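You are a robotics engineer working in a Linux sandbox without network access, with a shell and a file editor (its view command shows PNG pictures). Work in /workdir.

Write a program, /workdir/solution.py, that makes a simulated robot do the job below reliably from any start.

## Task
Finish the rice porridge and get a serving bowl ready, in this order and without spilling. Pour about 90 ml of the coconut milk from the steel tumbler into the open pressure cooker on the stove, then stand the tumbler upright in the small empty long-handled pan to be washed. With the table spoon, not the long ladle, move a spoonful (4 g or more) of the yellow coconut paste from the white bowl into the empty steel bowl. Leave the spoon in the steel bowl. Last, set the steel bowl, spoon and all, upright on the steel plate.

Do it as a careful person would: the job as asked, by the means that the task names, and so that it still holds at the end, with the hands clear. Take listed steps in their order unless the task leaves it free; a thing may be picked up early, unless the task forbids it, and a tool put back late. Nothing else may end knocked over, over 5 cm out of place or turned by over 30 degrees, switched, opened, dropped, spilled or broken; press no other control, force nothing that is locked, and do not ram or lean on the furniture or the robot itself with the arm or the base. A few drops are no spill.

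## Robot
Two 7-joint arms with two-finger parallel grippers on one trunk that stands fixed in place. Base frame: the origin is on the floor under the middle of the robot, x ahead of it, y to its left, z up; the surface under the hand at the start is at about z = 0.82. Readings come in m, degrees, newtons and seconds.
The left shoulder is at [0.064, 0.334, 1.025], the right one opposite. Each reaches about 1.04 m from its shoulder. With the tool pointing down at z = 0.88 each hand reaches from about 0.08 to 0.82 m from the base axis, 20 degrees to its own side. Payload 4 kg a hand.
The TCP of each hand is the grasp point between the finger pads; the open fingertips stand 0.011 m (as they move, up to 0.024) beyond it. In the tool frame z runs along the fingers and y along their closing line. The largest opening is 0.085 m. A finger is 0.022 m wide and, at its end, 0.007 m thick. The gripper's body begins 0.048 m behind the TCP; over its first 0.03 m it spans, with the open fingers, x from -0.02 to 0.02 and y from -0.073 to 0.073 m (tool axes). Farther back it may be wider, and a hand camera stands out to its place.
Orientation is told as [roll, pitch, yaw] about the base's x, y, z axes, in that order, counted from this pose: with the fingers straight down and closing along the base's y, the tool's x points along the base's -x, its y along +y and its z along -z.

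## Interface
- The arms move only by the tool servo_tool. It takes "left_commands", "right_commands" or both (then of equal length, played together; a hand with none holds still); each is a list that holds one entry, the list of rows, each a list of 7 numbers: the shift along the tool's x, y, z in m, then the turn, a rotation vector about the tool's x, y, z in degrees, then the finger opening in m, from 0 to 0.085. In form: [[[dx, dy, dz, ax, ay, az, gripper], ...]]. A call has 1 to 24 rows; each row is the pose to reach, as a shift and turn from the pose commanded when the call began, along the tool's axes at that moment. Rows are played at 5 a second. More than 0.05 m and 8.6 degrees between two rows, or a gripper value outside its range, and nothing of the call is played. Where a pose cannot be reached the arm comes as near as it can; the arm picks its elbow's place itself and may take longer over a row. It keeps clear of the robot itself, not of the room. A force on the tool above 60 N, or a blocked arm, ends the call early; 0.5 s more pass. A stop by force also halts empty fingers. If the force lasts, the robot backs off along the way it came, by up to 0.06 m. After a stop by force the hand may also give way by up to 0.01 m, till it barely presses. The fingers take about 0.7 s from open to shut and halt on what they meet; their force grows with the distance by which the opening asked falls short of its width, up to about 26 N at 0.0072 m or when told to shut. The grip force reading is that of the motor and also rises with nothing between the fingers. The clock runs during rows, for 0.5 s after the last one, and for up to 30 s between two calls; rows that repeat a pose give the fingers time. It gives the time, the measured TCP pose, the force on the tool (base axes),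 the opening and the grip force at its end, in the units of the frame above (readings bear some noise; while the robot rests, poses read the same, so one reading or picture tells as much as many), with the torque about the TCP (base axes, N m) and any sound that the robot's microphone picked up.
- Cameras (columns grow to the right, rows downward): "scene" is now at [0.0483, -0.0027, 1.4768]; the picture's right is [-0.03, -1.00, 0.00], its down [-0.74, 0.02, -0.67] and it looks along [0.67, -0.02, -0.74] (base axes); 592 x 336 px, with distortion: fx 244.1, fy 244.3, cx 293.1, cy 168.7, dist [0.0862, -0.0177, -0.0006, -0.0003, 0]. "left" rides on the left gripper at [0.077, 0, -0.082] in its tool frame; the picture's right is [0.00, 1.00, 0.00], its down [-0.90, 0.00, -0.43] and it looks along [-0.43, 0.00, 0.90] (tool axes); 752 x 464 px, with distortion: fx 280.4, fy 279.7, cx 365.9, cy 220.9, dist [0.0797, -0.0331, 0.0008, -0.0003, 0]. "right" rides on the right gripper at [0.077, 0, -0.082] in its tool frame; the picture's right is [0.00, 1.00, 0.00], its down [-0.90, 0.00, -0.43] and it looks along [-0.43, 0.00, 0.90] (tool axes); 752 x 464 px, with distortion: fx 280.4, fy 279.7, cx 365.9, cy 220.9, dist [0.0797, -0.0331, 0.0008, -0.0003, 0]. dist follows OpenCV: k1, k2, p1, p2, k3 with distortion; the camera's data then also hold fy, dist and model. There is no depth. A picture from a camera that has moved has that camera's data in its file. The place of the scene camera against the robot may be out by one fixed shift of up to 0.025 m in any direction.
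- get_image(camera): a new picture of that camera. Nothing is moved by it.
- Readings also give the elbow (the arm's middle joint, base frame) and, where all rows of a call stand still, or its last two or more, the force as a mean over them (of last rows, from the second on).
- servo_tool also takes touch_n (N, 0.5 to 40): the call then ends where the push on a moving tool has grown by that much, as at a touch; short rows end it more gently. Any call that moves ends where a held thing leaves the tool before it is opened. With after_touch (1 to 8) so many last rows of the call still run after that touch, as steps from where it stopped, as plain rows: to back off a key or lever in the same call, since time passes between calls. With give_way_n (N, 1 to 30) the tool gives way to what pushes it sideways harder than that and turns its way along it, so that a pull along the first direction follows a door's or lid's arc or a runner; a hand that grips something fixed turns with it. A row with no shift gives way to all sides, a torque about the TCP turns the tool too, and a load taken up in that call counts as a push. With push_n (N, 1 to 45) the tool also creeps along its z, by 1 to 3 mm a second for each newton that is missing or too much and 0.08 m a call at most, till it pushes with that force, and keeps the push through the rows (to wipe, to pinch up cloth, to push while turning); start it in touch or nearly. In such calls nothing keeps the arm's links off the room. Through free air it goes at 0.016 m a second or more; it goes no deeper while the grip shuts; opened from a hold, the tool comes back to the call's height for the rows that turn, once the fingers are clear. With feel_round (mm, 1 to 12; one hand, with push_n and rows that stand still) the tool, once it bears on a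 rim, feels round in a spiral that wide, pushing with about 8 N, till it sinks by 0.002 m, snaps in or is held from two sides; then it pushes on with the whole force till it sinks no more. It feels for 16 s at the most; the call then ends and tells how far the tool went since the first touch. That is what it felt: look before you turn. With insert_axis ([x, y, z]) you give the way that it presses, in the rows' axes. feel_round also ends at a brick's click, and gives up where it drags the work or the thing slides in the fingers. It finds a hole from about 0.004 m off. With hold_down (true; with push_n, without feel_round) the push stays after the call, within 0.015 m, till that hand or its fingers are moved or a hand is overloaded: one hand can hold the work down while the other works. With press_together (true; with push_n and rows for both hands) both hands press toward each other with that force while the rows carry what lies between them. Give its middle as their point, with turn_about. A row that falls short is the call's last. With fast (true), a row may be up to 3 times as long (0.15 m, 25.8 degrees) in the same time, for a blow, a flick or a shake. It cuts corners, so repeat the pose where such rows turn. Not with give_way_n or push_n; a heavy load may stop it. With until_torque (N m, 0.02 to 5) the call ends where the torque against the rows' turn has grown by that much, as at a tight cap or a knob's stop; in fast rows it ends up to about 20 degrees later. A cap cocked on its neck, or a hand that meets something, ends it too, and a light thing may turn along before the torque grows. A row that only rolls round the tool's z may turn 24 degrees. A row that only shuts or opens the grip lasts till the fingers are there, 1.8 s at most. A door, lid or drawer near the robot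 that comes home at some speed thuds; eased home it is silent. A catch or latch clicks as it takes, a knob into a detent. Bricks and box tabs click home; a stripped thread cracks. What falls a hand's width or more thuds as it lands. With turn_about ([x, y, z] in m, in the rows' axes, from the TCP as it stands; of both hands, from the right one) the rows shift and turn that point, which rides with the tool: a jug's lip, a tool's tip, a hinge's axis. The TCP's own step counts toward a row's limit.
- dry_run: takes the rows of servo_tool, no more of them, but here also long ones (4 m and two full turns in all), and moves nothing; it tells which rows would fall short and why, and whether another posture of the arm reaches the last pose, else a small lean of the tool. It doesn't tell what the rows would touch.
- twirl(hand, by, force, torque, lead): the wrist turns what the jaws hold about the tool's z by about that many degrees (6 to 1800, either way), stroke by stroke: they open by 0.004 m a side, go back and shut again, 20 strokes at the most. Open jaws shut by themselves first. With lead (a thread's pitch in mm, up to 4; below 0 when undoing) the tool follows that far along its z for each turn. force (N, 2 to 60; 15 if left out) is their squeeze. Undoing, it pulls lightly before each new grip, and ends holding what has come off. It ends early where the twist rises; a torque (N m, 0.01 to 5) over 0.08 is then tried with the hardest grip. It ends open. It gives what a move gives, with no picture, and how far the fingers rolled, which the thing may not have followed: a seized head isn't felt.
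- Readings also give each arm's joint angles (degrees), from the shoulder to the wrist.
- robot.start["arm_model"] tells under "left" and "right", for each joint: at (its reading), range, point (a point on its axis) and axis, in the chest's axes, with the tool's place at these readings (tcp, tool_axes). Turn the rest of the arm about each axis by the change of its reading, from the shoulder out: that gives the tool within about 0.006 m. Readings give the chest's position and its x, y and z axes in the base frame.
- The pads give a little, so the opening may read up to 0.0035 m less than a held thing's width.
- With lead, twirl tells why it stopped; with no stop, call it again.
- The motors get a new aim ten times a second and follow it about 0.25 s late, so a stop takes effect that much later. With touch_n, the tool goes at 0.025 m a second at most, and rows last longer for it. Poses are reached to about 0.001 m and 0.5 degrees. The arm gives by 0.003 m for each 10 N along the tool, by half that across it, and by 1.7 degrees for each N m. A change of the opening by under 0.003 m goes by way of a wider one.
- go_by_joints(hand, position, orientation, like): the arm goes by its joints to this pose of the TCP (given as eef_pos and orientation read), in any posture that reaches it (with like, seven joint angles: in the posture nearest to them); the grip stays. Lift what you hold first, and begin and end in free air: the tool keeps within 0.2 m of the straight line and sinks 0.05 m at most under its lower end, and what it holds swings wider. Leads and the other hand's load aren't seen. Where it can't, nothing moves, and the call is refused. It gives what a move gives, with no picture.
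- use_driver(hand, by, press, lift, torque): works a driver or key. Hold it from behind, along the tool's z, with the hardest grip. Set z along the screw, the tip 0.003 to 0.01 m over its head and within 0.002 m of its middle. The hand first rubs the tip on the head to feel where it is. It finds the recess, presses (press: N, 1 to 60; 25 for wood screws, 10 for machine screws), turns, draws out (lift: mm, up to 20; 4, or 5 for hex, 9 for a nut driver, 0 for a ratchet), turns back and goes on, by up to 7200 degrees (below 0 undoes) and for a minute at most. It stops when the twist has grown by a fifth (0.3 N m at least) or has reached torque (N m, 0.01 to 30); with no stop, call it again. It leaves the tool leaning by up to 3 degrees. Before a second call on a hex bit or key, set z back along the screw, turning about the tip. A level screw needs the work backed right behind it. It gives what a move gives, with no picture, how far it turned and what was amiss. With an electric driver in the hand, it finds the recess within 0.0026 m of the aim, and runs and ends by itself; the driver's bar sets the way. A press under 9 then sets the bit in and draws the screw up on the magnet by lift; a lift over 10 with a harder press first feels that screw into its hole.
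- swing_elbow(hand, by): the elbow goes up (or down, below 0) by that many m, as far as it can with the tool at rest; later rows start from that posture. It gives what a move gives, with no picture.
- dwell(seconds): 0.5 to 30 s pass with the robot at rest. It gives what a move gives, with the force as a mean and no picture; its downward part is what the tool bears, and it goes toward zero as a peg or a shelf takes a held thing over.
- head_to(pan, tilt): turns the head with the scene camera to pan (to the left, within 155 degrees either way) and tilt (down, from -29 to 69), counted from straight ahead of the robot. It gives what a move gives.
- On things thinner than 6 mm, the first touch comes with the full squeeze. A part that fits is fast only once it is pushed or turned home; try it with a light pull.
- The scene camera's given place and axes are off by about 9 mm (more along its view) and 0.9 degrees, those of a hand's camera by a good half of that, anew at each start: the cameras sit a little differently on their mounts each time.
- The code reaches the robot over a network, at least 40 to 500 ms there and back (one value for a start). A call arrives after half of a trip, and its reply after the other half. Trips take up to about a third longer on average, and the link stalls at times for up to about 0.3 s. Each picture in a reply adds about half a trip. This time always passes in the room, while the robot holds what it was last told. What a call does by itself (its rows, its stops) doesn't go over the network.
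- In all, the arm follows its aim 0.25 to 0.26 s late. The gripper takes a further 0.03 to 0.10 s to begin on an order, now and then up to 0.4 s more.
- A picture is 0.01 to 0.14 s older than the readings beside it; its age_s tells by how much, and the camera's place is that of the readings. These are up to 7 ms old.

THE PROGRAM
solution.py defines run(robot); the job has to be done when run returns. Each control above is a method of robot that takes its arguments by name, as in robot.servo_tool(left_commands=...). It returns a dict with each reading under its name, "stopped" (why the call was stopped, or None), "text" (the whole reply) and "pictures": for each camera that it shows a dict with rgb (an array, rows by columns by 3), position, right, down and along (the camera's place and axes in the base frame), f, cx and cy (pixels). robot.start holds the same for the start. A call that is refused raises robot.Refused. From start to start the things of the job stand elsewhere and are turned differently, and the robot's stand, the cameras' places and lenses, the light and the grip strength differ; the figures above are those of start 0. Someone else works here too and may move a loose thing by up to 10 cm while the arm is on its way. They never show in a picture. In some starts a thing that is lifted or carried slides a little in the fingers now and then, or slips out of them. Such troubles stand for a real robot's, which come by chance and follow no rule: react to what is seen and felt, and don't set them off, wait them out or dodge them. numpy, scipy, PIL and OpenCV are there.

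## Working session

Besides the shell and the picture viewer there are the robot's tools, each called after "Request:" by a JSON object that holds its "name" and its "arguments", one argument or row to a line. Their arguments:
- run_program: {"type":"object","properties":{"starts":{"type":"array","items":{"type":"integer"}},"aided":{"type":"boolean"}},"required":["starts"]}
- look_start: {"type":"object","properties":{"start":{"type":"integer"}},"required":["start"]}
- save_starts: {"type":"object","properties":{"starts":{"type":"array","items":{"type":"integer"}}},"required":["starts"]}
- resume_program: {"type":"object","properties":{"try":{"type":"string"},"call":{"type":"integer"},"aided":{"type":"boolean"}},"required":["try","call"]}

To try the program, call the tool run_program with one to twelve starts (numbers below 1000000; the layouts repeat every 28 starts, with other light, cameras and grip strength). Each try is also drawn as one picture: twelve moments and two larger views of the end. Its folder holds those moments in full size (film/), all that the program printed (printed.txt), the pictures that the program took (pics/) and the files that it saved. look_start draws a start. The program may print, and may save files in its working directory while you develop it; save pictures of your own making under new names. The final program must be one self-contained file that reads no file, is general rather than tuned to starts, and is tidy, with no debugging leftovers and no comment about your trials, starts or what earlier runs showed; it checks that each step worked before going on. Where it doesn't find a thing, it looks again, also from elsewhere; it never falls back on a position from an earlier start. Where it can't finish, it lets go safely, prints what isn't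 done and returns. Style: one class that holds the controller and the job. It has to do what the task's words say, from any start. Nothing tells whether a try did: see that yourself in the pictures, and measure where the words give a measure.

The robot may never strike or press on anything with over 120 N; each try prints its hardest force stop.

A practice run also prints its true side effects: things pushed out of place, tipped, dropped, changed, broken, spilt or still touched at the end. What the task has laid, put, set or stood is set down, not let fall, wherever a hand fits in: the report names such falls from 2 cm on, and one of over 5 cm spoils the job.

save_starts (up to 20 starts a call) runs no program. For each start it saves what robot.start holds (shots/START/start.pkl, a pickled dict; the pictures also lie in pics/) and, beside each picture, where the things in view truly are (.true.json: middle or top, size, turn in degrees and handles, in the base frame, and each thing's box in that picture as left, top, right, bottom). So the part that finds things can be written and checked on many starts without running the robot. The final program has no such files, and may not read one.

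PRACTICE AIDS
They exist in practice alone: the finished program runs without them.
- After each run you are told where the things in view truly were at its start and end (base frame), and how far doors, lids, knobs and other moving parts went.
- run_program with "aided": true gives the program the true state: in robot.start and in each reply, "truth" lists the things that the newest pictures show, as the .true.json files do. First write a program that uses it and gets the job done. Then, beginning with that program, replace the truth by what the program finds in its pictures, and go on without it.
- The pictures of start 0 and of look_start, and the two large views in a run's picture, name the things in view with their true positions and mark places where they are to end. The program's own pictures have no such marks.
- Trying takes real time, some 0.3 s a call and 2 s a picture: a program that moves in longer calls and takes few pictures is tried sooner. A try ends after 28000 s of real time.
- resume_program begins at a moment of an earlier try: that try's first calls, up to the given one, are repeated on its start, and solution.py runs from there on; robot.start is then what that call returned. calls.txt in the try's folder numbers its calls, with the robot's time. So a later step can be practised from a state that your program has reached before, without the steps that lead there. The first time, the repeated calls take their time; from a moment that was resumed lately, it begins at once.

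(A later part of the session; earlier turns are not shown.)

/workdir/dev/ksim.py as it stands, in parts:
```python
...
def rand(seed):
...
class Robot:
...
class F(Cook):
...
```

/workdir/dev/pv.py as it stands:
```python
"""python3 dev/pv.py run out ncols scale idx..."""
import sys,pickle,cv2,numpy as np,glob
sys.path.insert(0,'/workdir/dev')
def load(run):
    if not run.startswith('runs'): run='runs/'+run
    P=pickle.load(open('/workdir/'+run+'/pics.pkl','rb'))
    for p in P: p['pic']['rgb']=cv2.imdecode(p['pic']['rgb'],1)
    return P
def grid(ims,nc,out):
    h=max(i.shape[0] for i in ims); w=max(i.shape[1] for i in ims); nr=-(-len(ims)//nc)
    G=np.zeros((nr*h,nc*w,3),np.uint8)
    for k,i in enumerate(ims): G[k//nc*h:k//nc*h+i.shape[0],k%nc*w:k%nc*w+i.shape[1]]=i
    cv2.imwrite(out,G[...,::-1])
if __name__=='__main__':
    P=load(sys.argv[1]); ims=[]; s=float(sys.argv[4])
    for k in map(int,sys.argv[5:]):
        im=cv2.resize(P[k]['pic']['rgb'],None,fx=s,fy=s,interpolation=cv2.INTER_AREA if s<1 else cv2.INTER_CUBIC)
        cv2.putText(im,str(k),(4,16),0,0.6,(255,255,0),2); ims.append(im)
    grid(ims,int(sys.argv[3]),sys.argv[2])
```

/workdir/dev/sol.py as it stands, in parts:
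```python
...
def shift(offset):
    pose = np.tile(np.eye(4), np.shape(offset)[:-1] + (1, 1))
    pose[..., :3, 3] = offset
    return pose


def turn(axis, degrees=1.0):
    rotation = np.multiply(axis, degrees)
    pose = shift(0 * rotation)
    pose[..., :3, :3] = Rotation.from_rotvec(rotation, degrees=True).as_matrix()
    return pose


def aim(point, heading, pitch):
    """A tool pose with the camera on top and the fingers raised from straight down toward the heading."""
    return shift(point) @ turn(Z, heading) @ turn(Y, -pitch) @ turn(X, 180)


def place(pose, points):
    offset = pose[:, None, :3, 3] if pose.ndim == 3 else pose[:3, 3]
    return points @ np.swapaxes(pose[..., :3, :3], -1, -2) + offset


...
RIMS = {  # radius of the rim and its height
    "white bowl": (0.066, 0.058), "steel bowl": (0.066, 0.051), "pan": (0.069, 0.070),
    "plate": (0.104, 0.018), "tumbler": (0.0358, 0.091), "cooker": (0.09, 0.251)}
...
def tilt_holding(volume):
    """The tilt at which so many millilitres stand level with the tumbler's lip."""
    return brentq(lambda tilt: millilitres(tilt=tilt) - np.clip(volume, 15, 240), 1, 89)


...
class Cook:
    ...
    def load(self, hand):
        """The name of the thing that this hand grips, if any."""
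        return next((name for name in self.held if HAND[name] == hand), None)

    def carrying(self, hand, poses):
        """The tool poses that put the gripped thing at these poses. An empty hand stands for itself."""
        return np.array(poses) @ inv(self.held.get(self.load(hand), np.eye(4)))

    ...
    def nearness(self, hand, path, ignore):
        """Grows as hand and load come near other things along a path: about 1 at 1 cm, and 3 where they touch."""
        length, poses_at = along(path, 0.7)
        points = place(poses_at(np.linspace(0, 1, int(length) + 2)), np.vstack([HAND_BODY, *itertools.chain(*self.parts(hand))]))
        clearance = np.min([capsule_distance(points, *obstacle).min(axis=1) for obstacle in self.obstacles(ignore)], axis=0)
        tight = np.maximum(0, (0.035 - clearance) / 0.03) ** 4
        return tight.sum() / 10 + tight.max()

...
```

```bash
cd /workdir; cut -c1-180 runs/019_start16/log.txt | sed -n 1,75p; echo ...; echo '#40'; grep -v ' pic ' runs/019_start40/log.txt | cut -c1-330 | sed -n 10,22p; grep -c dry_run runs/019_start40/log.txt; grep -B1 -A4 TROUBLE runs/019_start40/log.txt | cut -c1-260
```

```text
0 == survey call 0
22 pic 0 left call 5
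26 pic 1 left call 8
31 pic 2 left call 11
35 pic 3 left call 14
45 pic 4 right call 18
50 pic 5 right call 21
54 pic 6 right call 24
59 pic 7 right call 27
   counter 0.8191
   spot white bowl 8 None True 0.85 [0.59 0.05] 0 err [-0.11  0.28] yaw -90
   spot steel bowl 8 None True 0.82 [0.52  0.441] 0 err [ 0.47 -0.52] yaw 166
   spot pan 8 None True 0.76 [ 0.664 -0.462] -126 err [-1.696  0.249] yaw -125
   spot plate 8 None True 0.82 [ 0.403 -0.158] 0 err [0.29 0.22] yaw 89
   spot tumbler 8 None True 0.72 [ 0.629 -0.083] 0 err [ 0.2  -0.16] yaw -116
   spot cooker 8 None True 0.64 [ 0.952 -0.05 ] 156 err [0.92 0.63] yaw -90
   spot spoon 8 None True 0.60 [0.388 0.116] 87 err [1.192 2.235] yaw 86
65 == pour_milk call 28
86 go way near 0.0
90 at tumbler heading 80 pitch 53 near 0.0 [-39.9, 49.5, -48.7, 86.7, -22.9, 52.0, 98.9]
92 pic 8 right call 33
   spot tumbler 1 0.015 True 0.67 [ 0.629 -0.083] 0 err [ 0.03 -0.28] yaw -116
95 pic 9 right call 36
   spot tumbler 1 0.015 True 0.69 [ 0.629 -0.084] 0 err [-0.15 -0.63] yaw -116
103 pic 10 right call 41
   grip tumbler [-0.326  0.15   0.   ] [-0.    -0.109  0.   ] w 0.0638 milk 150.4 err [-0.476 -0.541 -1.175] tilt 0/0
105 pic 11 right call 43
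   grip tumbler [ 0.316  0.025 -0.374] [-0.    -0.199 -0.   ] w 0.0638 milk 150.4 err [-0.473 -0.383 -1.55 ] tilt 0/0
105 go way near 0.0
112 at None heading 46 pitch 53 near 0.7 [-5.2, 48.1, -24.5, 37.4, -16.9, 55.6, 45.6]
113 pic 12 right call 47
   grip tumbler [-0.496  0.175  0.005] [0.    0.627 0.   ] w 0.0638 milk 148.7 err [-1.098 -0.604 -1.16 ] tilt 0/1
   spot cooker 1 0.015 True 0.62 [ 0.947 -0.056] 156 err [-3.64 -5.49] yaw -90
134 pic 13 right call 54
   grip tumbler [-2.626 -0.35   1.493] [-0.     2.914  0.   ] w 0.0634 milk 57.9 err [-0.648 -0.411 -1.776] tilt 3/3
134 == stand_tumbler call 54
134 go way near 0.0
148 at pan heading -86 pitch 56 near 0.1 [37.0, 42.5, 27.8, 83.2, 38.7, 74.2, -116.6]
149 pic 14 right call 60
   grip tumbler [-1.294 -0.15   7.357] [ 0.     4.092 -0.   ] w 0.0619 milk 59.9 err [-0.063  0.502 -2.424] tilt 6/4
   spot pan 1 0.015 False 0.25 [ 0.668 -0.464] 0 err [ 2.304 -1.751] yaw -125
153 pic 15 right call 63
153 go way near 0.0
156 at pan heading -66 pitch 60 near 0.0 [56.6, 41.6, 24.5, 110.2, 51.2, 59.9, -139.9]
157 pic 16 right call 67
   grip tumbler [-1.62   0.15   0.584] [0.    2.469 0.   ] w 0.0619 milk 60.4 err [-0.453 -0.087 -2.569] tilt 2/3
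162 pic 17 right call 70
   grip tumbler [-0.822  0.725  1.001] [-0.     0.328  0.   ] w 0.0619 milk 58.4 err [-0.503  0.712 -0.909] tilt 0/0
   spot pan 2 0.13 True 0.61 [ 0.664 -0.461] -130 err [-1.716  1.769] yaw -125
162 go way near 0.0
166 at pan heading -90 pitch 63 near 0.1 [37.8, 49.2, 27.6, 77.9, 39.9, 81.0, -120.7]
168 pic 18 right call 74
   grip tumbler [ 0.728 -0.075  0.378] [ 0.    -0.458 -0.   ] w 0.0619 milk 56.6 err [ 0.463  0.499 -0.784] tilt 1/1
   spot pan 1 0.015 False 0.21 [ 0.668 -0.467] 0 err [ 2.284 -4.231] yaw -125
171 pic 19 right call 77
171 go way near 0.0
174 at pan heading -70 pitch 63 near 0.0 [55.9, 47.2, 23.1, 102.7, 47.4, 65.7, -139.8]
176 pic 20 right call 81
   grip tumbler [-2.743 -0.95   3.194] [0.    3.744 0.   ] w 0.0613 milk 62.7 err [-1.044  1.27  -2.177] tilt 2/4
180 pic 21 right call 84
   grip tumbler [0.811 1.15  2.261] [ 0.    -0.888  0.   ] w 0.0613 milk 57.6 err [-0.04   0.715  0.159] tilt 1/1
   spot pan 2 0.13 True 0.58 [ 0.664 -0.461] -131 err [-1.206  1.419] yaw -125
180 go way near 0.0
184 at pan heading -91 pitch 66 near 0.2 [37.5, 51.8, 27.4, 76.2, 40.4, 83.0, -122.3]
186 pic 22 right call 88
   grip tumbler [-0.819 -0.65   1.928] [ 0.     1.964 -0.   ] w 0.0610 milk 60.4 err [-0.515  0.484 -1.92 ] tilt 1/2
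   spot pan 1 0.015 False 0.17 [ 0.666 -0.465] 0 err [ 0.794 -2.581] yaw -125
189 pic 23 right call 91
189 go way near 0.0
192 at pan heading -71 pitch 68 near 0.0 [56.9, 53.3, 22.8, 99.4, 47.3, 68.5, -142.8]
194 pic 24 right call 95
   grip tumbler [-1.454  0.05   0.387] [0.    0.916 0.   ] w 0.0610 milk 60.2 err [-0.634  1.574 -0.996] tilt 0/1
198 pic 25 right call 98
   grip tumbler [3.155 0.9   1.086] [-0.    -2.491 -0.   ] w 0.0610 milk 52.7 err [0.753 0.408 0.1  ] tilt 2/2
   spot pan 2 0.13 True 0.57 [ 0.663 -0.461] -126 err [-2.076  1.239] yaw -125
...
#40
65 == pour_milk call 28
87 go way near 0.0
93 at tumbler heading 120 pitch 53 near 0.0 [-8.2, 70.4, -48.0, 32.5, -7.1, 99.6, 101.3]
   spot tumbler 1 0.015 True 0.70 [0.564 0.014] 0 err [ 0.05 -1.13] yaw -176
   spot tumbler 1 0.015 True 0.71 [0.564 0.014] 0 err [ 0.35 -0.93] yaw -176
   grip tumbler [ 10.097  -1.625 -14.763] [ -0.    -11.214  -0.   ] w 0.0674 milk 117.7 err [ 1.123  0.07  14.124] tilt 1/11
   grip tumbler [ -8.046   0.875 -16.902] [-0.     7.226  0.   ] w 0.0674 milk 149.4 err [-0.189  0.562 -3.257] tilt 1/4
   dry_run says no: heading 74 [-6.1, 67.2, -49.0, 55.6, -8.5, 76.7, 100.7] right hand would fall short: row 13, 14, 15, 16, 17, 18, 19, 20, 21 (row 13: joint 4 at its end (1 is at the shoulder); short by 0.023 m and 0.0 degrees; another posture of the arm reaches the last pose)
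   dry_run says no: heading 74 [-6.1, 67.2, -49.0, 55.6, -8.5, 76.7, 100.7] right hand would fall short: row 14, 15, 16, 17, 18, 19, 20, 21 (row 14: joint 4 at its end (1 is at the shoulder); short by 0.034 m and 0.0 degrees; another posture of the arm reaches the last pose)
   dry_run says no: heading 64 [-6.1, 67.2, -49.0, 55.6, -8.5, 76.7, 100.7] right hand would fall short: row 15, 16, 17, 18, 19, 20, 21, 22 (row 15: joint 4 at its end (1 is at the shoulder); short by 0.005 m and 0.0 degrees; another posture of the arm reaches the last pose)
   dry_run says no: heading 64 [-6.1, 67.2, -49.0, 55.6, -8.5, 76.7, 100.7] right hand would fall short: row 15, 16, 17, 18, 19, 20, 21, 22 (row 15: joint 4 at its end (1 is at the shoulder); short by 0.014 m and 7.0 degrees; another posture of the arm reaches the last pose)
   dry_run says no: heading 64 [-6.1, 67.2, -49.0, 55.6, -8.5, 76.7, 100.7] right hand would fall short: row 16, 17, 18, 19, 20, 21, 22 (row 16: joint 4 at its end (1 is at the shoulder); short by 0.01 m and 2.0 degrees; another posture of the arm reaches the last pose)
   dry_run says no: heading 74 [-6.1, 67.2, -49.0, 55.6, -8.5, 76.7, 100.7] right hand would fall short: row 15, 16, 17, 18, 19, 20, 21 (row 15: joint 4 at its end (1 is at the shoulder); short by 0.013 m and 0.0 degrees; another posture of the arm reaches the last pose)
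40
   dry_run says no: heading 34 [-6.1, 67.2, -49.0, 55.6, -8.5, 76.7, 100.7] right hand would fall short: row 18, 19, 20, 21, 22, 23, 24 (row 18: joint 4 at its end (1 is at the shoulder); short by 0.006 m and 2.0 degrees; no clear posture reaches the last pose
108 TROUBLE there is no free way for the right hand call 63 [(0.085, [-35.8, 28.9, -3.0, 55.4, 1.8, 85.9, -1.7]), (0.0674, [-6.1, 67.2, -49.0, 55.6, -8.5, 76.7, 100.7])]
108 == back_off call 63
114 == pour_milk call 64
115 pic 12 right call 66
   grip tumbler [-3.451 -0.15   1.474] [-0.     2.677 -0.   ] w 0.0674 milk 152.9 err [ 0.236  0.129 -2.622] tilt 1/1
--
   dry_run says no: heading 33 [-5.8, 63.7, -49.8, 52.9, -9.6, 81.1, 97.5] right hand would fall short: row 20, 21, 22, 23, 24 (row 20: joint 4 at its end (1 is at the shoulder); short by 0.019 m and 10.0 degrees; no clear posture reaches the last pose from he
115 TROUBLE there is no free way for the right hand call 86 [(0.085, [-35.8, 28.9, -3.0, 55.4, 1.8, 85.9, -1.7]), (0.0674, [-5.8, 63.7, -49.8, 52.9, -9.6, 81.1, 97.5])]
115 == back_off call 86
115 == pour_milk call 86
120 pic 13 right call 88
   grip tumbler [-1.711 -0.1    0.777] [-0.     1.392 -0.   ] w 0.0674 milk 151.2 err [ 0.626 -0.348 -0.87 ] tilt 1/0
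```

View /workdir/runs/019_start16/film.png

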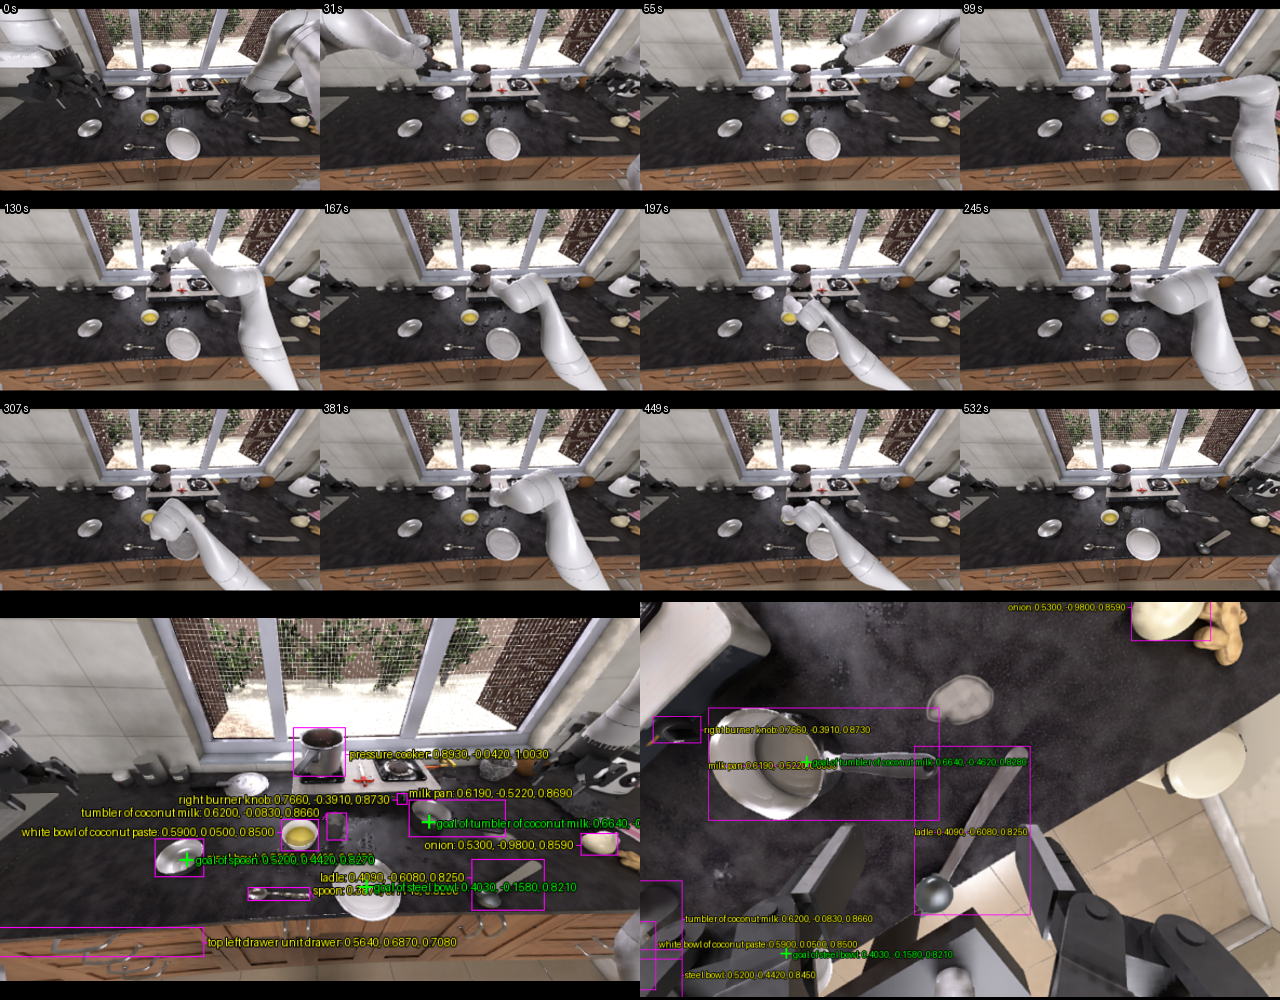

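```bash
cd /workdir; grep -v ' pic ' runs/019_start16/log.txt | cut -c1-170 | grep -E 'at |TROUBLE|==|stop|grip' | sed -n 28,200p | awk 'NR%1==0' | cut -c1-150 | tail -n 62; python3 dev/pv.py 019_start16 out/a.png 3 0.6 12 13 14 18 22 26
```

```text
319 at pan heading -86 pitch 69 near 0.1 [38.2, 50.5, 23.5, 84.2, 48.2, 79.3, -128.7]
   grip tumbler [ 2.772 -0.65  -1.33 ] [ 0.    -1.809  0.   ] w 0.0600 milk 51.6 err [ 0.772 -1.801 -1.038] tilt 0/2
327 at pan heading -66 pitch 67 near 0.0 [55.0, 49.4, 17.7, 108.8, 55.8, 65.7, -150.9]
   grip tumbler [-3.247 -0.35  -0.205] [0.    1.793 0.   ] w 0.0600 milk 57.9 err [-0.445  0.396 -1.74 ] tilt 2/2
   grip tumbler [1.738 0.125 0.38 ] [-0.    -0.591  0.   ] w 0.0600 milk 54.7 err [ 0.089 -1.082 -1.248] tilt 0/1
338 at pan heading -79 pitch 68 near 0.1 [38.8, 45.6, 22.3, 94.6, 55.0, 71.4, -132.5]
   grip tumbler [-1.016  0.1    0.003] [ 0.     0.451 -0.   ] w 0.0600 milk 56.0 err [ 0.7   -0.65  -0.918] tilt 1/1
346 at pan heading -69 pitch 69 near 0.0 [54.1, 52.8, 16.7, 102.7, 53.4, 70.1, -149.3]
   grip tumbler [-4.164 -0.125  0.095] [-0.     2.623  0.   ] w 0.0600 milk 63.2 err [-0.246  1.978 -1.109] tilt 0/3
   grip tumbler [2.786 1.    1.106] [ 0.    -2.763 -0.   ] w 0.0600 milk 57.2 err [ 0.746  1.493 -0.516] tilt 3/3
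356 at pan heading -79 pitch 69 near 0.1 [38.4, 45.7, 21.8, 94.2, 55.1, 72.0, -132.7]
   grip tumbler [ 1.557 -0.875 -1.125] [ 0.    0.09 -0.  ] w 0.0600 milk 54.1 err [-0.335  0.075 -1.131] tilt 1/0
365 at pan heading -69 pitch 69 near 0.0 [53.6, 53.1, 15.9, 102.5, 53.6, 70.7, -149.7]
   grip tumbler [-4.566 -0.325  2.696] [-0.     3.759 -0.   ] w 0.0592 milk 63.5 err [-0.373  1.569 -1.195] tilt 2/4
   grip tumbler [2.6   0.05  7.125] [-0. -0. -0.] w 0.0586 milk None err [ 0.397 -0.481 -1.301] tilt 1/1
370 TROUBLE the pan is not where it was seen call 227 [(0.0854, [-36.4, 28.7, -4.0, 55.7, 2.1, 85.5, -2.1]), (0.0586, [44.5, 69.6, 16.9, 59.9, 53.3, 8
370 == back_off call 227
373 == stand_tumbler call 228
377 at pan heading -80 pitch 73 near 0.1 [39.2, 49.9, 22.2, 92.9, 56.0, 74.3, -135.6]
   grip tumbler [-0.     0.775 -0.375] [-0. -0.  0.] w 0.0586 milk None err [ 0.127 -0.183 -1.459] tilt 0/0
385 at pan heading -70 pitch 73 near 1.5 [54.2, 57.9, 15.9, 99.4, 53.1, 73.4, -151.9]
   grip tumbler [-0.    -0.45   0.375] [-0. -0.  0.] w 0.0586 milk None err [ 0.11  -0.034 -0.818] tilt 0/0
   grip tumbler [-0.    -0.2    0.375] [ 0. -0.  0.] w 0.0586 milk None err [-0.19   0.262 -0.368] tilt 0/0
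396 at pan heading -87 pitch 73 near 0.2 [36.9, 53.9, 21.4, 82.1, 50.1, 82.2, -131.0]
   grip tumbler [-0.2   -0.125 -0.375] [-0.  0.  0.] w 0.0586 milk None err [-0.168  0.358 -1.537] tilt 0/0
405 at pan heading -67 pitch 73 near 1.6 [54.4, 56.7, 15.0, 105.0, 56.9, 70.8, -155.7]
   grip tumbler [0.  0.1 0. ] [-0.  0. -0.] w 0.0586 milk None err [-0.115 -0.313 -1.563] tilt 0/0
   grip tumbler [0.    0.425 0.   ] [-0. -0.  0.] w 0.0586 milk None err [-0.224  0.354 -1.463] tilt 0/0
416 at pan heading -86 pitch 73 near 0.1 [36.9, 52.7, 20.6, 84.3, 51.7, 81.0, -132.4]
   grip tumbler [-0.   -0.35  0.  ] [0. 0. 0.] w 0.0586 milk None err [-0.04  -0.254 -1.456] tilt 0/0
424 at pan heading -66 pitch 73 near 1.7 [54.4, 55.7, 13.9, 106.5, 58.4, 70.8, -156.9]
   grip tumbler [ 0.3   -0.025 -0.   ] [ 0.  0. -0.] w 0.0586 milk None err [ 0.116  0.148 -1.319] tilt 0/0
   grip tumbler [ 0.3   -0.075 -0.   ] [-0.  0. -0.] w 0.0586 milk None err [ 0.21  0.05 -0.9 ] tilt 0/0
430 TROUBLE the pan is not where it was seen call 270 [(0.0854, [-36.4, 28.7, -3.9, 55.7, 2.1, 85.5, -2.1]), (0.0586, [46.1, 68.3, 15.3, 66.7, 55.8, 8
430 == back_off call 270
432 == stand_tumbler call 271
436 at pan heading -77 pitch 73 near 0.1 [38.6, 47.7, 20.3, 97.7, 60.7, 71.6, -139.3]
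   grip tumbler [-0.3  0.2  0. ] [ 0. -0. -0.] w 0.0586 milk None err [ 0.067  0.315 -1.4  ] tilt 0/0
444 at pan heading -67 pitch 73 near 1.5 [54.0, 56.0, 13.7, 104.9, 57.3, 71.8, -155.8]
   grip tumbler [-2.856  0.3    0.045] [-0.     1.798  0.   ] w 0.0586 milk 9.6 err [ 0.008  0.949 -1.096] tilt 0/2
   grip tumbler [-3.1    0.975  1.   ] [0. 0. 0.] w 0.0586 milk None err [-0.225  3.879 -0.466] tilt 2/0
455 at pan heading -86 pitch 74 near 0.1 [36.3, 53.6, 19.6, 84.6, 53.3, 82.4, -134.1]
   grip tumbler [ 1.4   -0.475 -0.375] [-0. -0. -0.] w 0.0586 milk None err [ 1.062  3.05  -0.659] tilt 2/0
   dry_run says no: heading 14 [36.7, 49.1, 20.5, 83.5, 54.0, 85.0, -129.2] right hand would fall short: row 24 (row 24: joint 4 at its end (1 is at t
   dry_run says no: heading 14 [36.7, 49.1, 20.5, 83.5, 54.0, 85.0, -129.2] right hand would fall short: row 23, 24 (row 23: joint 4 at its end (1 is 
   dry_run says no: heading 4 [36.7, 49.1, 20.5, 83.5, 54.0, 85.0, -129.2] right hand would fall short: row 22, 23, 24 (row 22: joint 2, 4 at its end 
   dry_run says no: heading 4 [36.7, 49.1, 20.5, 83.5, 54.0, 85.0, -129.2] right hand would fall short: row 22, 23, 24 (row 22: joint 2, 4 at its end 
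474 at pan heading 24 pitch 74 near 0.9 [71.8, -78.3, 121.4, 106.5, 151.1, -32.2, -51.7]
   grip tumbler [ 2.    -1.575  5.   ] [-0. -0.  0.] w 0.0577 milk None err [-0.746 -0.763 -0.392] tilt 1/0
   grip tumbler [-0.8    1.075 -0.   ] [-0.  0. -0.] w 0.0577 milk None err [-2.256 -0.143 -0.987] tilt 1/0
495 at pan heading -80 pitch 74 near 0.3 [35.9, 50.7, 16.8, 93.2, 60.4, 77.3, -139.7]
   grip tumbler [ 6.8   1.35 10.  ] [-0. -0. -0.] w 0.0560 milk None err [ 2.817 -2.785 -0.907] tilt 1/0
   dry_run says no: heading -0 [36.3, 45.5, 17.5, 92.2, 60.5, 80.0, -134.1] right hand would fall short: row 17, 18, 19, 20, 21, 22, 23, 24 (row 17: j
   dry_run says no: heading 10 [36.3, 45.5, 17.5, 92.2, 60.5, 80.0, -134.1] right hand would fall short: row 23, 24 (row 23: joint 4 at its end (1 is 
   dry_run says no: heading 10 [36.3, 45.5, 17.5, 92.2, 60.5, 80.0, -134.1] right hand would fall short: row 23, 24 (row 23: joint 4 at its end (1 is 
500 TROUBLE there is no free way for the right hand call 325 [(0.0854, [-36.4, 28.7, -3.9, 55.7, 2.0, 85.5, -2.0]), (0.056, [36.3, 45.5, 17.5, 92.2, 6
500 == back_off call 325
500 == let_go call 325
504 at None heading 90 pitch 20 near 0.0 [26.7, 19.0, 36.5, 76.2, 8.8, 85.5, -82.4]
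517 at None heading 0 pitch 74 near 1.3 [34.8, 55.7, -12.0, 122.9, 136.8, 79.8, -171.3]
519 stop stopped in row 6 (right hand): the force on the tool changed by as muc [[0.6134, -0.085, 0.8584], [0.9, 1.2, -1.0], 0.0553]
526 at None heading -90 pitch 20 near 0.0 [-25.2, 22.6, -42.5, 73.9, 34.3, 94.3, -104.8]
```

View /workdir/out/a.png

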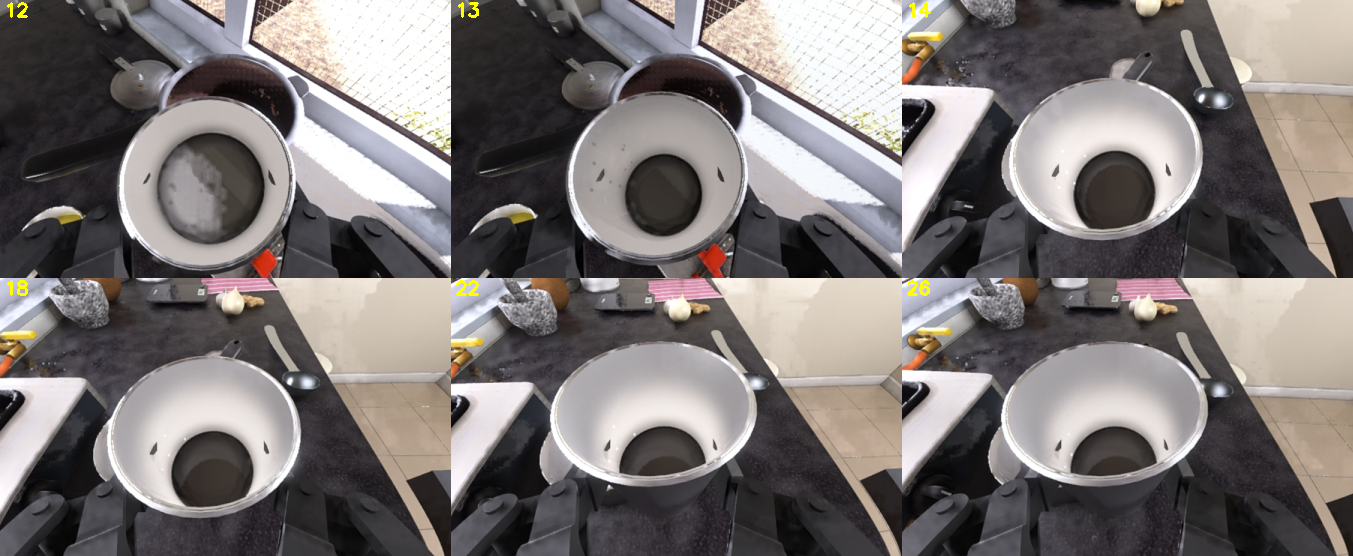

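```bash
cd /workdir; grep -h 'spot pan 1 0.015' runs/01[459]*/log.txt | awk '{printf "%s ",$6}'; echo; grep -h 'spot cooker 1 0.015' runs/01[459]*/log.txt | awk '{printf "%s ",$6}'; echo;  grep -h 'spot plate 1 0.015' runs/01[459]*/log.txt | awk '{printf "%s ",$6}'; echo; grep -h 'spot tumbler 1 0.015' runs/01[459]*/log.txt | awk '{printf "%s ",$6}'; echo; grep -v ' pic ' runs/019_start40/log.txt | sed -n 16,70p | sed -E 's/\[[^]]*\] right hand would fall short//; s/row ([0-9]+, )+//' | cut -c1-200; python3 - <<'P'
import pickle
s=pickle.load(open('/workdir/shots/0/start.pkl','rb'))
print(s['arm_model']['right'])
P
```

```text
0.45 0.65 0.56 0.59 0.42 0.67 0.38 0.44 0.56 0.60 0.46 0.69 0.63 0.48 0.58 0.37 0.57 0.59 0.25 0.21 0.17 0.19 0.19 0.19 0.22 0.21 0.22 0.19 0.18 0.18 0.27 0.26 0.26 0.26 0.24 0.35 0.56 0.60 0.59 0.49 0.48 0.53 0.66 
0.55 0.61 0.59 0.63 0.61 0.56 0.62 0.59 0.61 0.58 0.59 0.64 0.62 0.58 0.60 0.56 0.59 0.61 0.62 0.61 0.62 0.59 0.59 0.61 0.58 0.64 
0.77 0.71 0.80 0.65 0.64 0.79 0.76 0.72 0.75 0.71 0.78 0.78 0.76 0.79 0.77 0.69 0.78 0.68 0.79 0.62 0.73 0.77 0.69 0.72 
0.72 0.72 0.73 0.73 0.76 0.79 0.74 0.79 0.77 0.78 0.33 0.70 0.76 0.80 0.78 0.66 0.69 0.74 0.76 0.77 0.76 0.74 0.74 0.79 0.79 0.71 0.79 0.65 0.67 0.78 0.75 0.79 0.80 0.75 0.77 0.74 0.76 0.76 0.79 0.48 0.67 0.67 0.69 0.78 0.80 0.75 0.75 0.61 0.69 0.64 0.72 0.70 0.71 0.75 0.78 0.74 0.78 
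   grip tumbler [ -8.046   0.875 -16.902] [-0.     7.226  0.   ] w 0.0674 milk 149.4 err [-0.189  0.562 -3.257] tilt 1/4
   dry_run says no: heading 74 : 21 (row 13: joint 4 at its end (1 is at the shoulder); short by 0.023 m and 0.0 degrees; another posture of the arm reaches the last pose)
   dry_run says no: heading 74 : 21 (row 14: joint 4 at its end (1 is at the shoulder); short by 0.034 m and 0.0 degrees; another posture of the arm reaches the last pose)
   dry_run says no: heading 64 : 22 (row 15: joint 4 at its end (1 is at the shoulder); short by 0.005 m and 0.0 degrees; another posture of the arm reaches the last pose)
   dry_run says no: heading 64 : 22 (row 15: joint 4 at its end (1 is at the shoulder); short by 0.014 m and 7.0 degrees; another posture of the arm reaches the last pose)
   dry_run says no: heading 64 : 22 (row 16: joint 4 at its end (1 is at the shoulder); short by 0.01 m and 2.0 degrees; another posture of the arm reaches the last pose)
   dry_run says no: heading 74 : 21 (row 15: joint 4 at its end (1 is at the shoulder); short by 0.013 m and 0.0 degrees; another posture of the arm reaches the last pose)
   dry_run says no: heading 54 : 24 (row 18: joint 4 at its end (1 is at the shoulder); short by 0.009 m and 4.0 degrees; no clear posture reaches the last pose from here; it does with the tool turned
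   dry_run says no: heading 54 : 24 (row 18: joint 4 at its end (1 is at the shoulder); short by 0.015 m and 7.0 degrees; no clear posture reaches the last pose from here; it does with the tool turned
   dry_run says no: heading 54 : 24 (row 18: joint 4 at its end (1 is at the shoulder); short by 0.015 m and 7.0 degrees; no clear posture reaches the last pose from here; it does with the tool turned
   dry_run says no: heading 44 : 24 (row 18: joint 4 at its end (1 is at the shoulder); short by 0.009 m and 4.0 degrees; no clear posture reaches the last pose from here; it does with the tool turned
   dry_run says no: heading 44 : 24 (row 19: joint 4 at its end (1 is at the shoulder); short by 0.017 m and 9.0 degrees; no clear posture reaches the last pose from here; it does with the tool turned
   dry_run says no: heading 84 : 21 (row 12: joint 4 at its end (1 is at the shoulder); short by 0.024 m and 0.0 degrees; another posture of the arm reaches the last pose)
   dry_run says no: heading 84 : 21 (row 14: joint 4 at its end (1 is at the shoulder); short by 0.029 m and 0.0 degrees; another posture of the arm reaches the last pose)
   dry_run says no: heading 44 : 24 (row 5: joint 6 at its end (1 is at the shoulder); short by 0.004 m and 0.0 degrees; no clear posture reaches the last pose from here; it does with the tool turned 
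   dry_run says no: heading 94 : 21 (row 12: joint 4 at its end (1 is at the shoulder); short by 0.02 m and 2.0 degrees; another posture of the arm reaches the last pose)
   dry_run says no: heading 84 : 21 (row 15: joint 4 at its end (1 is at the shoulder); short by 0.048 m and 0.0 degrees; another posture of the arm reaches the last pose)
   dry_run says no: heading 94 : 21 (row 8: joint 4 at its end (1 is at the shoulder); short by 0.02 m and 3.0 degrees; another posture of the arm reaches the last pose)
   dry_run says no: heading 94 : 21 (row 7: joint 4, 6 at its end (1 is at the shoulder); short by 0.01 m and 0.0 degrees; another posture of the arm reaches the last pose)
   dry_run says no: heading 14 : 24 (row 18: joint 4 at its end (1 is at the shoulder); short by 0.007 m and 2.0 degrees; no clear posture reaches the last pose from here)
   dry_run says no: heading 34 : 24 (row 18: joint 4 at its end (1 is at the shoulder); short by 0.006 m and 2.0 degrees; no clear posture reaches the last pose from here)
108 TROUBLE there is no free way for the right hand call 63 [(0.085, [-35.8, 28.9, -3.0, 55.4, 1.8, 85.9, -1.7]), (0.0674, [-6.1, 67.2, -49.0, 55.6, -8.5, 76.7, 100.7])]
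108 == back_off call 63
114 == pour_milk call 64
   grip tumbler [-3.451 -0.15   1.474] [-0.     2.677 -0.   ] w 0.0674 milk 152.9 err [ 0.236  0.129 -2.622] tilt 1/1
   dry_run says no: heading 83 : 20 (row 11: joint 4 at its end (1 is at the shoulder); short by 0.007 m and 0.0 degrees; another posture of the arm reaches the last pose)
   dry_run says no: heading 53 : 24 (row 19: joint 4 at its end (1 is at the shoulder); short by 0.007 m and 3.0 degrees; no clear posture reaches the last pose from here; it does with the tool turned
   dry_run says no: heading 53 : 24 (row 19: joint 4 at its end (1 is at the shoulder); short by 0.006 m and 3.0 degrees; no clear posture reaches the last pose from here; it does with the tool turned
   dry_run says no: heading 53 : 24 (row 20: joint 4 at its end (1 is at the shoulder); short by 0.015 m and 8.0 degrees; no clear posture reaches the last pose from here; it does with the tool turned
   dry_run says no: heading 43 : 24 (row 20: joint 4 at its end (1 is at the shoulder); short by 0.018 m and 9.0 degrees; no clear posture reaches the last pose from here; it does with the tool turned
   dry_run says no: heading 33 : 24 (row 18: joint 4 at its end (1 is at the shoulder); short by 0.011 m and 5.0 degrees; no clear posture reaches the last pose from here; it does with the tool turned
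   dry_run says no: heading 63 : 21 (row 19: joint 4 at its end (1 is at the shoulder); short by 0.008 m and 3.0 degrees; another posture of the arm reaches the last pose)
   dry_run says no: heading 63 : 21 (row 19: joint 4 at its end (1 is at the shoulder); short by 0.008 m and 3.0 degrees; another posture of the arm reaches the last pose)
   dry_run says no: heading 63 : row 21 (row 21: joint 4 at its end (1 is at the shoulder); short by 0.015 m and 7.0 degrees; another posture of the arm reaches the last pose)
   dry_run says no: heading 83 : 21 (row 14: joint 4 at its end (1 is at the shoulder); short by 0.037 m and 0.0 degrees; another posture of the arm reaches the last pose)
   dry_run says no: heading 43 : 24 (row 18: joint 4 at its end (1 is at the shoulder); short by 0.006 m and 3.0 degrees; no clear posture reaches the last pose from here; it does with the tool turned
   dry_run says no: heading 43 : 24 (row 19: joint 4 at its end (1 is at the shoulder); short by 0.01 m and 4.0 degrees; no clear posture reaches the last pose from here; it does with the tool turned 
   dry_run says no: heading 73 : 20 (row 13: joint 4 at its end (1 is at the shoulder); short by 0.006 m and 0.0 degrees; another posture of the arm reaches the last pose)
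   dry_run says no: heading 73 : 20 (row 13: joint 4 at its end (1 is at the shoulder); short by 0.009 m and 0.0 degrees; another posture of the arm reaches the last pose)
   dry_run says no: heading 73 : 20 (row 14: joint 4 at its end (1 is at the shoulder); short by 0.008 m and 0.0 degrees; another posture of the arm reaches the last pose)
   dry_run says no: heading 23 : 24 (row 19: joint 4 at its end (1 is at the shoulder); short by 0.016 m and 8.0 degrees; no clear posture reaches the last pose from here)
   dry_run says no: heading 83 : 21 (row 13: joint 4 at its end (1 is at the shoulder); short by 0.035 m and 0.0 degrees; another posture of the arm reaches the last pose)
   dry_run says no: heading 23 : 24 (row 19: joint 4 at its end (1 is at the shoulder); short by 0.019 m and 10.0 degrees; no clear posture reaches the last pose from here)
   dry_run says no: heading 93 : 21 (row 11: joint 4 at its end (1 is at the shoulder); short by 0.033 m and 0.0 degrees; another posture of the arm reaches the last pose)
   dry_run says no: heading 33 : 24 (row 20: joint 4 at its end (1 is at the shoulder); short by 0.019 m and 10.0 degrees; no clear posture reaches the last pose from here; it does with the tool turne
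115 TROUBLE there is no free way for the right hand call 86 [(0.085, [-35.8, 28.9, -3.0, 55.4, 1.8, 85.9, -1.7]), (0.0674, [-5.8, 63.7, -49.8, 52.9, -9.6, 81.1, 97.5])]
115 == back_off call 86
115 == pour_milk call 86
   grip tumbler [-1.711 -0.1    0.777] [-0.     1.392 -0.   ] w 0.0674 milk 151.2 err [ 0.626 -0.348 -0.87 ] tilt 1/0
120 go way near 0.0
130 at None heading 46 pitch 53 near 0.7 [6.6, 51.0, -22.5, 24.8, -9.7, 59.5, 34.2]
   grip tumbler [-0.132 -0.2   -0.5  ] [-0.    -0.106 -0.   ] w 0.0674 milk 148.9 err [-0.055 -1.458 -1.349] tilt 1/0
   spot cooker 1 0.015 True 0.61 [0.945 0.047] 156 err [-5.8  -1.65] yaw -90
   grip tumbler [0.172 0.3   0.01 ] [-0.    -0.864 -0.   ] w 0.0662 milk 62.7 err [ 1.011 -1.817 -1.172] tilt 2/1
152 == stand_tumbler call 100
{'at': [104.27, -27.67, 70.13, 92.86, 26.1, 96.47, 146.67], 'range': [[-175.0, 175.0], [-126.0, 126.0], [-175.0, 175.0], [2.0, 145.0], [-175.0, 175.0], [-117.0, 117.0], [-175.0, 175.0]], 'point': [[0.06, -0.33, -0.1284], [0.0652, -0.3287, 0.0], [0.0955, -0.4218, 0.1863], [0.1162, -0.5119, 0.3754], [0.2858, -0.3936, 0.4019], [0.3737, -0.3357, 0.4139], [0.3738, -0.3355, 0.2464]], 'axis': [[0.0, 0.0, 1.0], [-0.9691, -0.2465, 0.0], [-0.1145, 0.4501, -0.8856], [-0.5348, 0.7234, 0.4368], [-0.8304, -0.5454, -0.1135], [-0.5489, 0.8359, -0.0004], [-0.0009, -0.0001, 1.0]], 'slides': [False, False, False, False, False, False, False], 'tcp': [0.3739, -0.3355, 0.1044], 'tool_axes': [[-1.0, 0.0007, -0.0009], [0.0007, 1.0, 0.0001], [0.0009, 0.0001, -1.0]]}
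```

```bash
cd /workdir; cat > dev/t21.py <<'P'
from ksim import *
r=Robot(0); A=r.A['right']; arm=r.start['arm_model']['right']; Pt=np.array(arm['point'])
print('upper',norm(Pt[3]-Pt[1]),'fore',norm(Pt[5]-Pt[3]),'hand',norm(Pt[5]-arm['tcp']))
for q4 in (2,10,20,30,40):
    q=np.array([0,30,0,q4,0,90,0.]); _,_,P,_=A.fk(q); print(q4,'%.4f'%norm(P[5]-P[1]))
c=F(r); c.truth=rand(12); c.places=dict(c.truth); print(c.places['cooker'][:3,3]*1000)
S=Pt[1]+r.start['chest position']; L=norm(Pt[5]-arm['tcp'])
def pours(self,onset,tilt,ang):
        toward = place(turn(Z, ang), X)
        lip = RIMS["tumbler"][0] * toward + RIMS["tumbler"][1] * Z
        near = inv(self.places["cooker"])[:3, :3] @ [-0.93, -0.36, 0]
        angles = np.r_[np.linspace(0, onset - 4, 4), np.linspace(onset + 4, tilt, 4)]
        lips = [(0.045 + 0.0018 * max(0, onset + 4 - angle)) * near + (0.315 + 0.001 * max(0, 55 - angle)) * Z for angle in angles]
        tipped = turn(np.outer(angles, np.cross(Z, toward))) @ shift(-lip)
        return [shift(np.array(lips)) @ turn(Z, heading-157) @ tipped for heading in range(-40,100,10)]
print(tilt_holding(150),tilt_holding(60))
c.readings['right_gripper_width']=0.065
for h in (0.063,0.083):
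  c.held={'tumbler':inv(aim([-0.003,0,h],0,53))}
  for ang in (78,-78):
    print('grip',h,'ang',ang)
    for hd,p in zip(range(-40,100,10),pours(c,tilt_holding(150),tilt_holding(60)+2.8,ang)):
        T=c.carrying('right',c.places['cooker']@p); w=T[:,:3,3]-L*T[:,:3,2]; d=norm(w-S,axis=1)
        if d.max()<0.76: print('  ',hd,'%.3f'%d.max(),d.argmax(),'near %.1f'%c.nearness('right',[T[0],*T],None))
P
cd dev; python3 t21.py; cd ..; python3 dev/pv.py 019_start40 out/a.png 3 0.6 9 10 11 13 14 15
```

```text
upper 0.42081872581908714 fore 0.31438024747111576 hand 0.3095001292406838
2 0.7350
10 0.7324
20 0.7242
30 0.7106
40 0.6917
[951.  49. 820.]
43.98214188176896 65.27663332403043
grip 0.063 ang 78
   30 0.743 4 near 0.7
   40 0.730 4 near 0.7
   50 0.726 4 near 0.7
   60 0.745 1 near 0.7
grip 0.063 ang -78
   -10 0.736 1 near 0.7
   0 0.726 4 near 0.7
   10 0.733 4 near 0.7
   20 0.753 7 near 0.7
grip 0.083 ang 78
   30 0.751 4 near 0.7
   40 0.735 4 near 0.7
   50 0.728 3 near 0.7
   60 0.754 0 near 0.7
grip 0.083 ang -78
   -10 0.743 0 near 0.7
   0 0.729 4 near 0.7
   10 0.740 4 near 0.7
```

View /workdir/out/a.png

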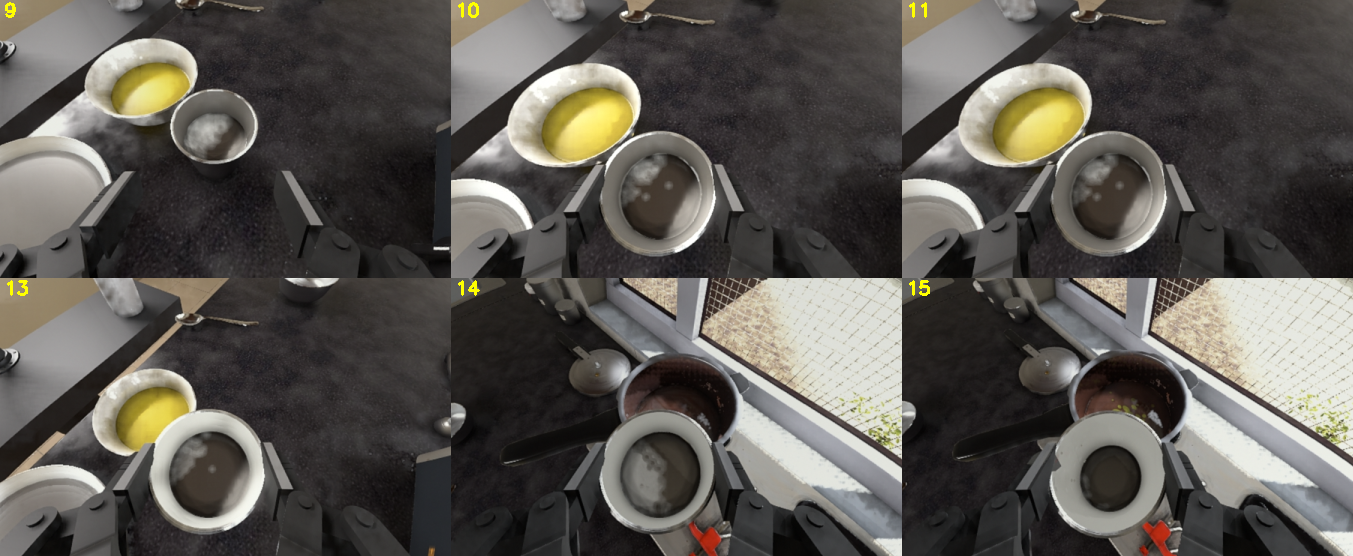

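```bash
cd /workdir/dev; cat > t22.py <<'P'
from ksim import *
import pv
np.set_printoptions(precision=3,suppress=True)
P=pv.load('019_start16')
for k,p in list(enumerate(P))[-8:]: print(k,'%.0f'%p['time'],p['T'].get('ladle'),p['tool'][:3,3],p['tool'][:3,2])
r=Robot(16); A=r.A['right']
print(A.fk(np.array([71.8, -78.3, 121.4, 106.5, 151.1, -32.2, -51.7]))[2])
P
python3 t22.py; cd ..; grep -v ' pic ' runs/019_start16/log.txt | tail -n 28 | grep -v dry_run | cut -c1-140; ls runs/019_start16/film; sed -n 285,320p runs/019_start16/calls.txt | cut -c1-150
```

```text
76 445 (array([ 0.418, -0.727,  0.825]), -89.0, 10) [ 0.496 -0.281  0.873] [ 0.37  -0.879 -0.301]
77 450 (array([ 0.418, -0.727,  0.825]), -89.0, 10) [ 0.664 -0.213  0.875] [ 0.379 -0.886 -0.267]
78 456 (array([ 0.418, -0.727,  0.825]), -89.0, 10) [ 0.577 -0.392  0.967] [ 0.062 -0.961 -0.269]
79 460 (array([ 0.418, -0.727,  0.825]), -89.0, 10) [ 0.577 -0.392  1.016] [ 0.064 -0.961 -0.269]
80 476 (array([ 0.418, -0.727,  0.825]), -89.0, 10) [ 0.483 -0.632  0.865] [ 0.88   0.39  -0.272]
81 480 (array([ 0.41 , -0.607,  0.827]), -68.0, 16) [ 0.409 -0.467  0.863] [ 0.877  0.397 -0.272]
82 496 (array([ 0.409, -0.608,  0.825]), -66.0, 10) [ 0.574 -0.401  0.963] [ 0.168 -0.949 -0.266]
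83 500 (array([ 0.409, -0.608,  0.825]), -66.0, 10) [ 0.574 -0.401  1.012] [ 0.168 -0.949 -0.266]
[[ 0.06  -0.33   0.896]
 [ 0.065 -0.332  1.025]
 [ 0.007 -0.529  1.068]
 [-0.054 -0.725  1.116]
 [ 0.123 -0.743  1.007]
 [ 0.211 -0.752  0.949]
 [ 0.358 -0.687  0.903]]
460 go way near 1.0
474 at pan heading 24 pitch 74 near 0.9 [71.8, -78.3, 121.4, 106.5, 151.1, -32.2, -51.7]
   grip tumbler [ 2.    -1.575  5.   ] [-0. -0.  0.] w 0.0577 milk None err [-0.746 -0.763 -0.392] tilt 1/0
   grip tumbler [-0.8    1.075 -0.   ] [-0.  0. -0.] w 0.0577 milk None err [-2.256 -0.143 -0.987] tilt 1/0
   spot pan 2 0.13 True 0.39 [ 0.667 -0.463] -140 err [ 1.564 -0.341] yaw -125
480 go way near 0.0
495 at pan heading -80 pitch 74 near 0.3 [35.9, 50.7, 16.8, 93.2, 60.4, 77.3, -139.7]
   grip tumbler [ 6.8   1.35 10.  ] [-0. -0. -0.] w 0.0560 milk None err [ 2.817 -2.785 -0.907] tilt 1/0
   spot pan 1 0.015 False 0.35 [ 0.665 -0.459] 0 err [-0.436  3.659] yaw -125
500 TROUBLE there is no free way for the right hand call 325 [(0.0854, [-36.4, 28.7, -3.9, 55.7, 2.0, 85.5, -2.0]), (0.056, [36.3, 45.5, 17.
500 == back_off call 325
500 == let_go call 325
500 go way near 0.0
504 at None heading 90 pitch 20 near 0.0 [26.7, 19.0, 36.5, 76.2, 8.8, 85.5, -82.4]
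509 go way near 1.2
517 at None heading 0 pitch 74 near 1.3 [34.8, 55.7, -12.0, 122.9, 136.8, 79.8, -171.3]
519 stop stopped in row 6 (right hand): the force on the tool changed by as muc [[0.6134, -0.085, 0.8584], [0.9, 1.2, -1.0], 0.0553]
522 go way near 0.4
526 at None heading -90 pitch 20 near 0.0 [-25.2, 22.6, -42.5, 73.9, 34.3, 94.3, -104.8]
00_0s.png
01_31s.png
02_55s.png
03_99s.png
04_130s.png
05_167s.png
06_197s.png
07_245s.png
08_307s.png
09_381s.png
10_449s.png
11_532s.png
285 450.1 s get_image
286 452.1 s dry_run
287 454.9 s servo_tool
288 456.1 s dwell
289 456.2 s get_image
290 458.5 s servo_tool
291 459.7 s dwell
292 459.8 s get_image
293 460.3 s dry_run
294 460.4 s dry_run
295 460.5 s dry_run
296 460.6 s dry_run
297 460.7 s dry_run
298 460.8 s dry_run
299 461.1 s dry_run
300 465.5 s servo_tool
301 469.9 s servo_tool
302 474.3 s servo_tool
303 475.5 s dwell
304 475.6 s get_image
305 478.9 s servo_tool
306 480.1 s dwell
307 480.2 s get_image
308 481.9 s dry_run
309 486.1 s servo_tool
310 490.7 s servo_tool
311 494.9 s servo_tool
312 496.1 s dwell
313 496.2 s get_image
314 498.4 s servo_tool
315 499.5 s dwell
316 499.6 s get_image
317 500.2 s dry_run
318 500.3 s dry_run
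319 500.4 s dry_run
320 500.5 s dry_run
```

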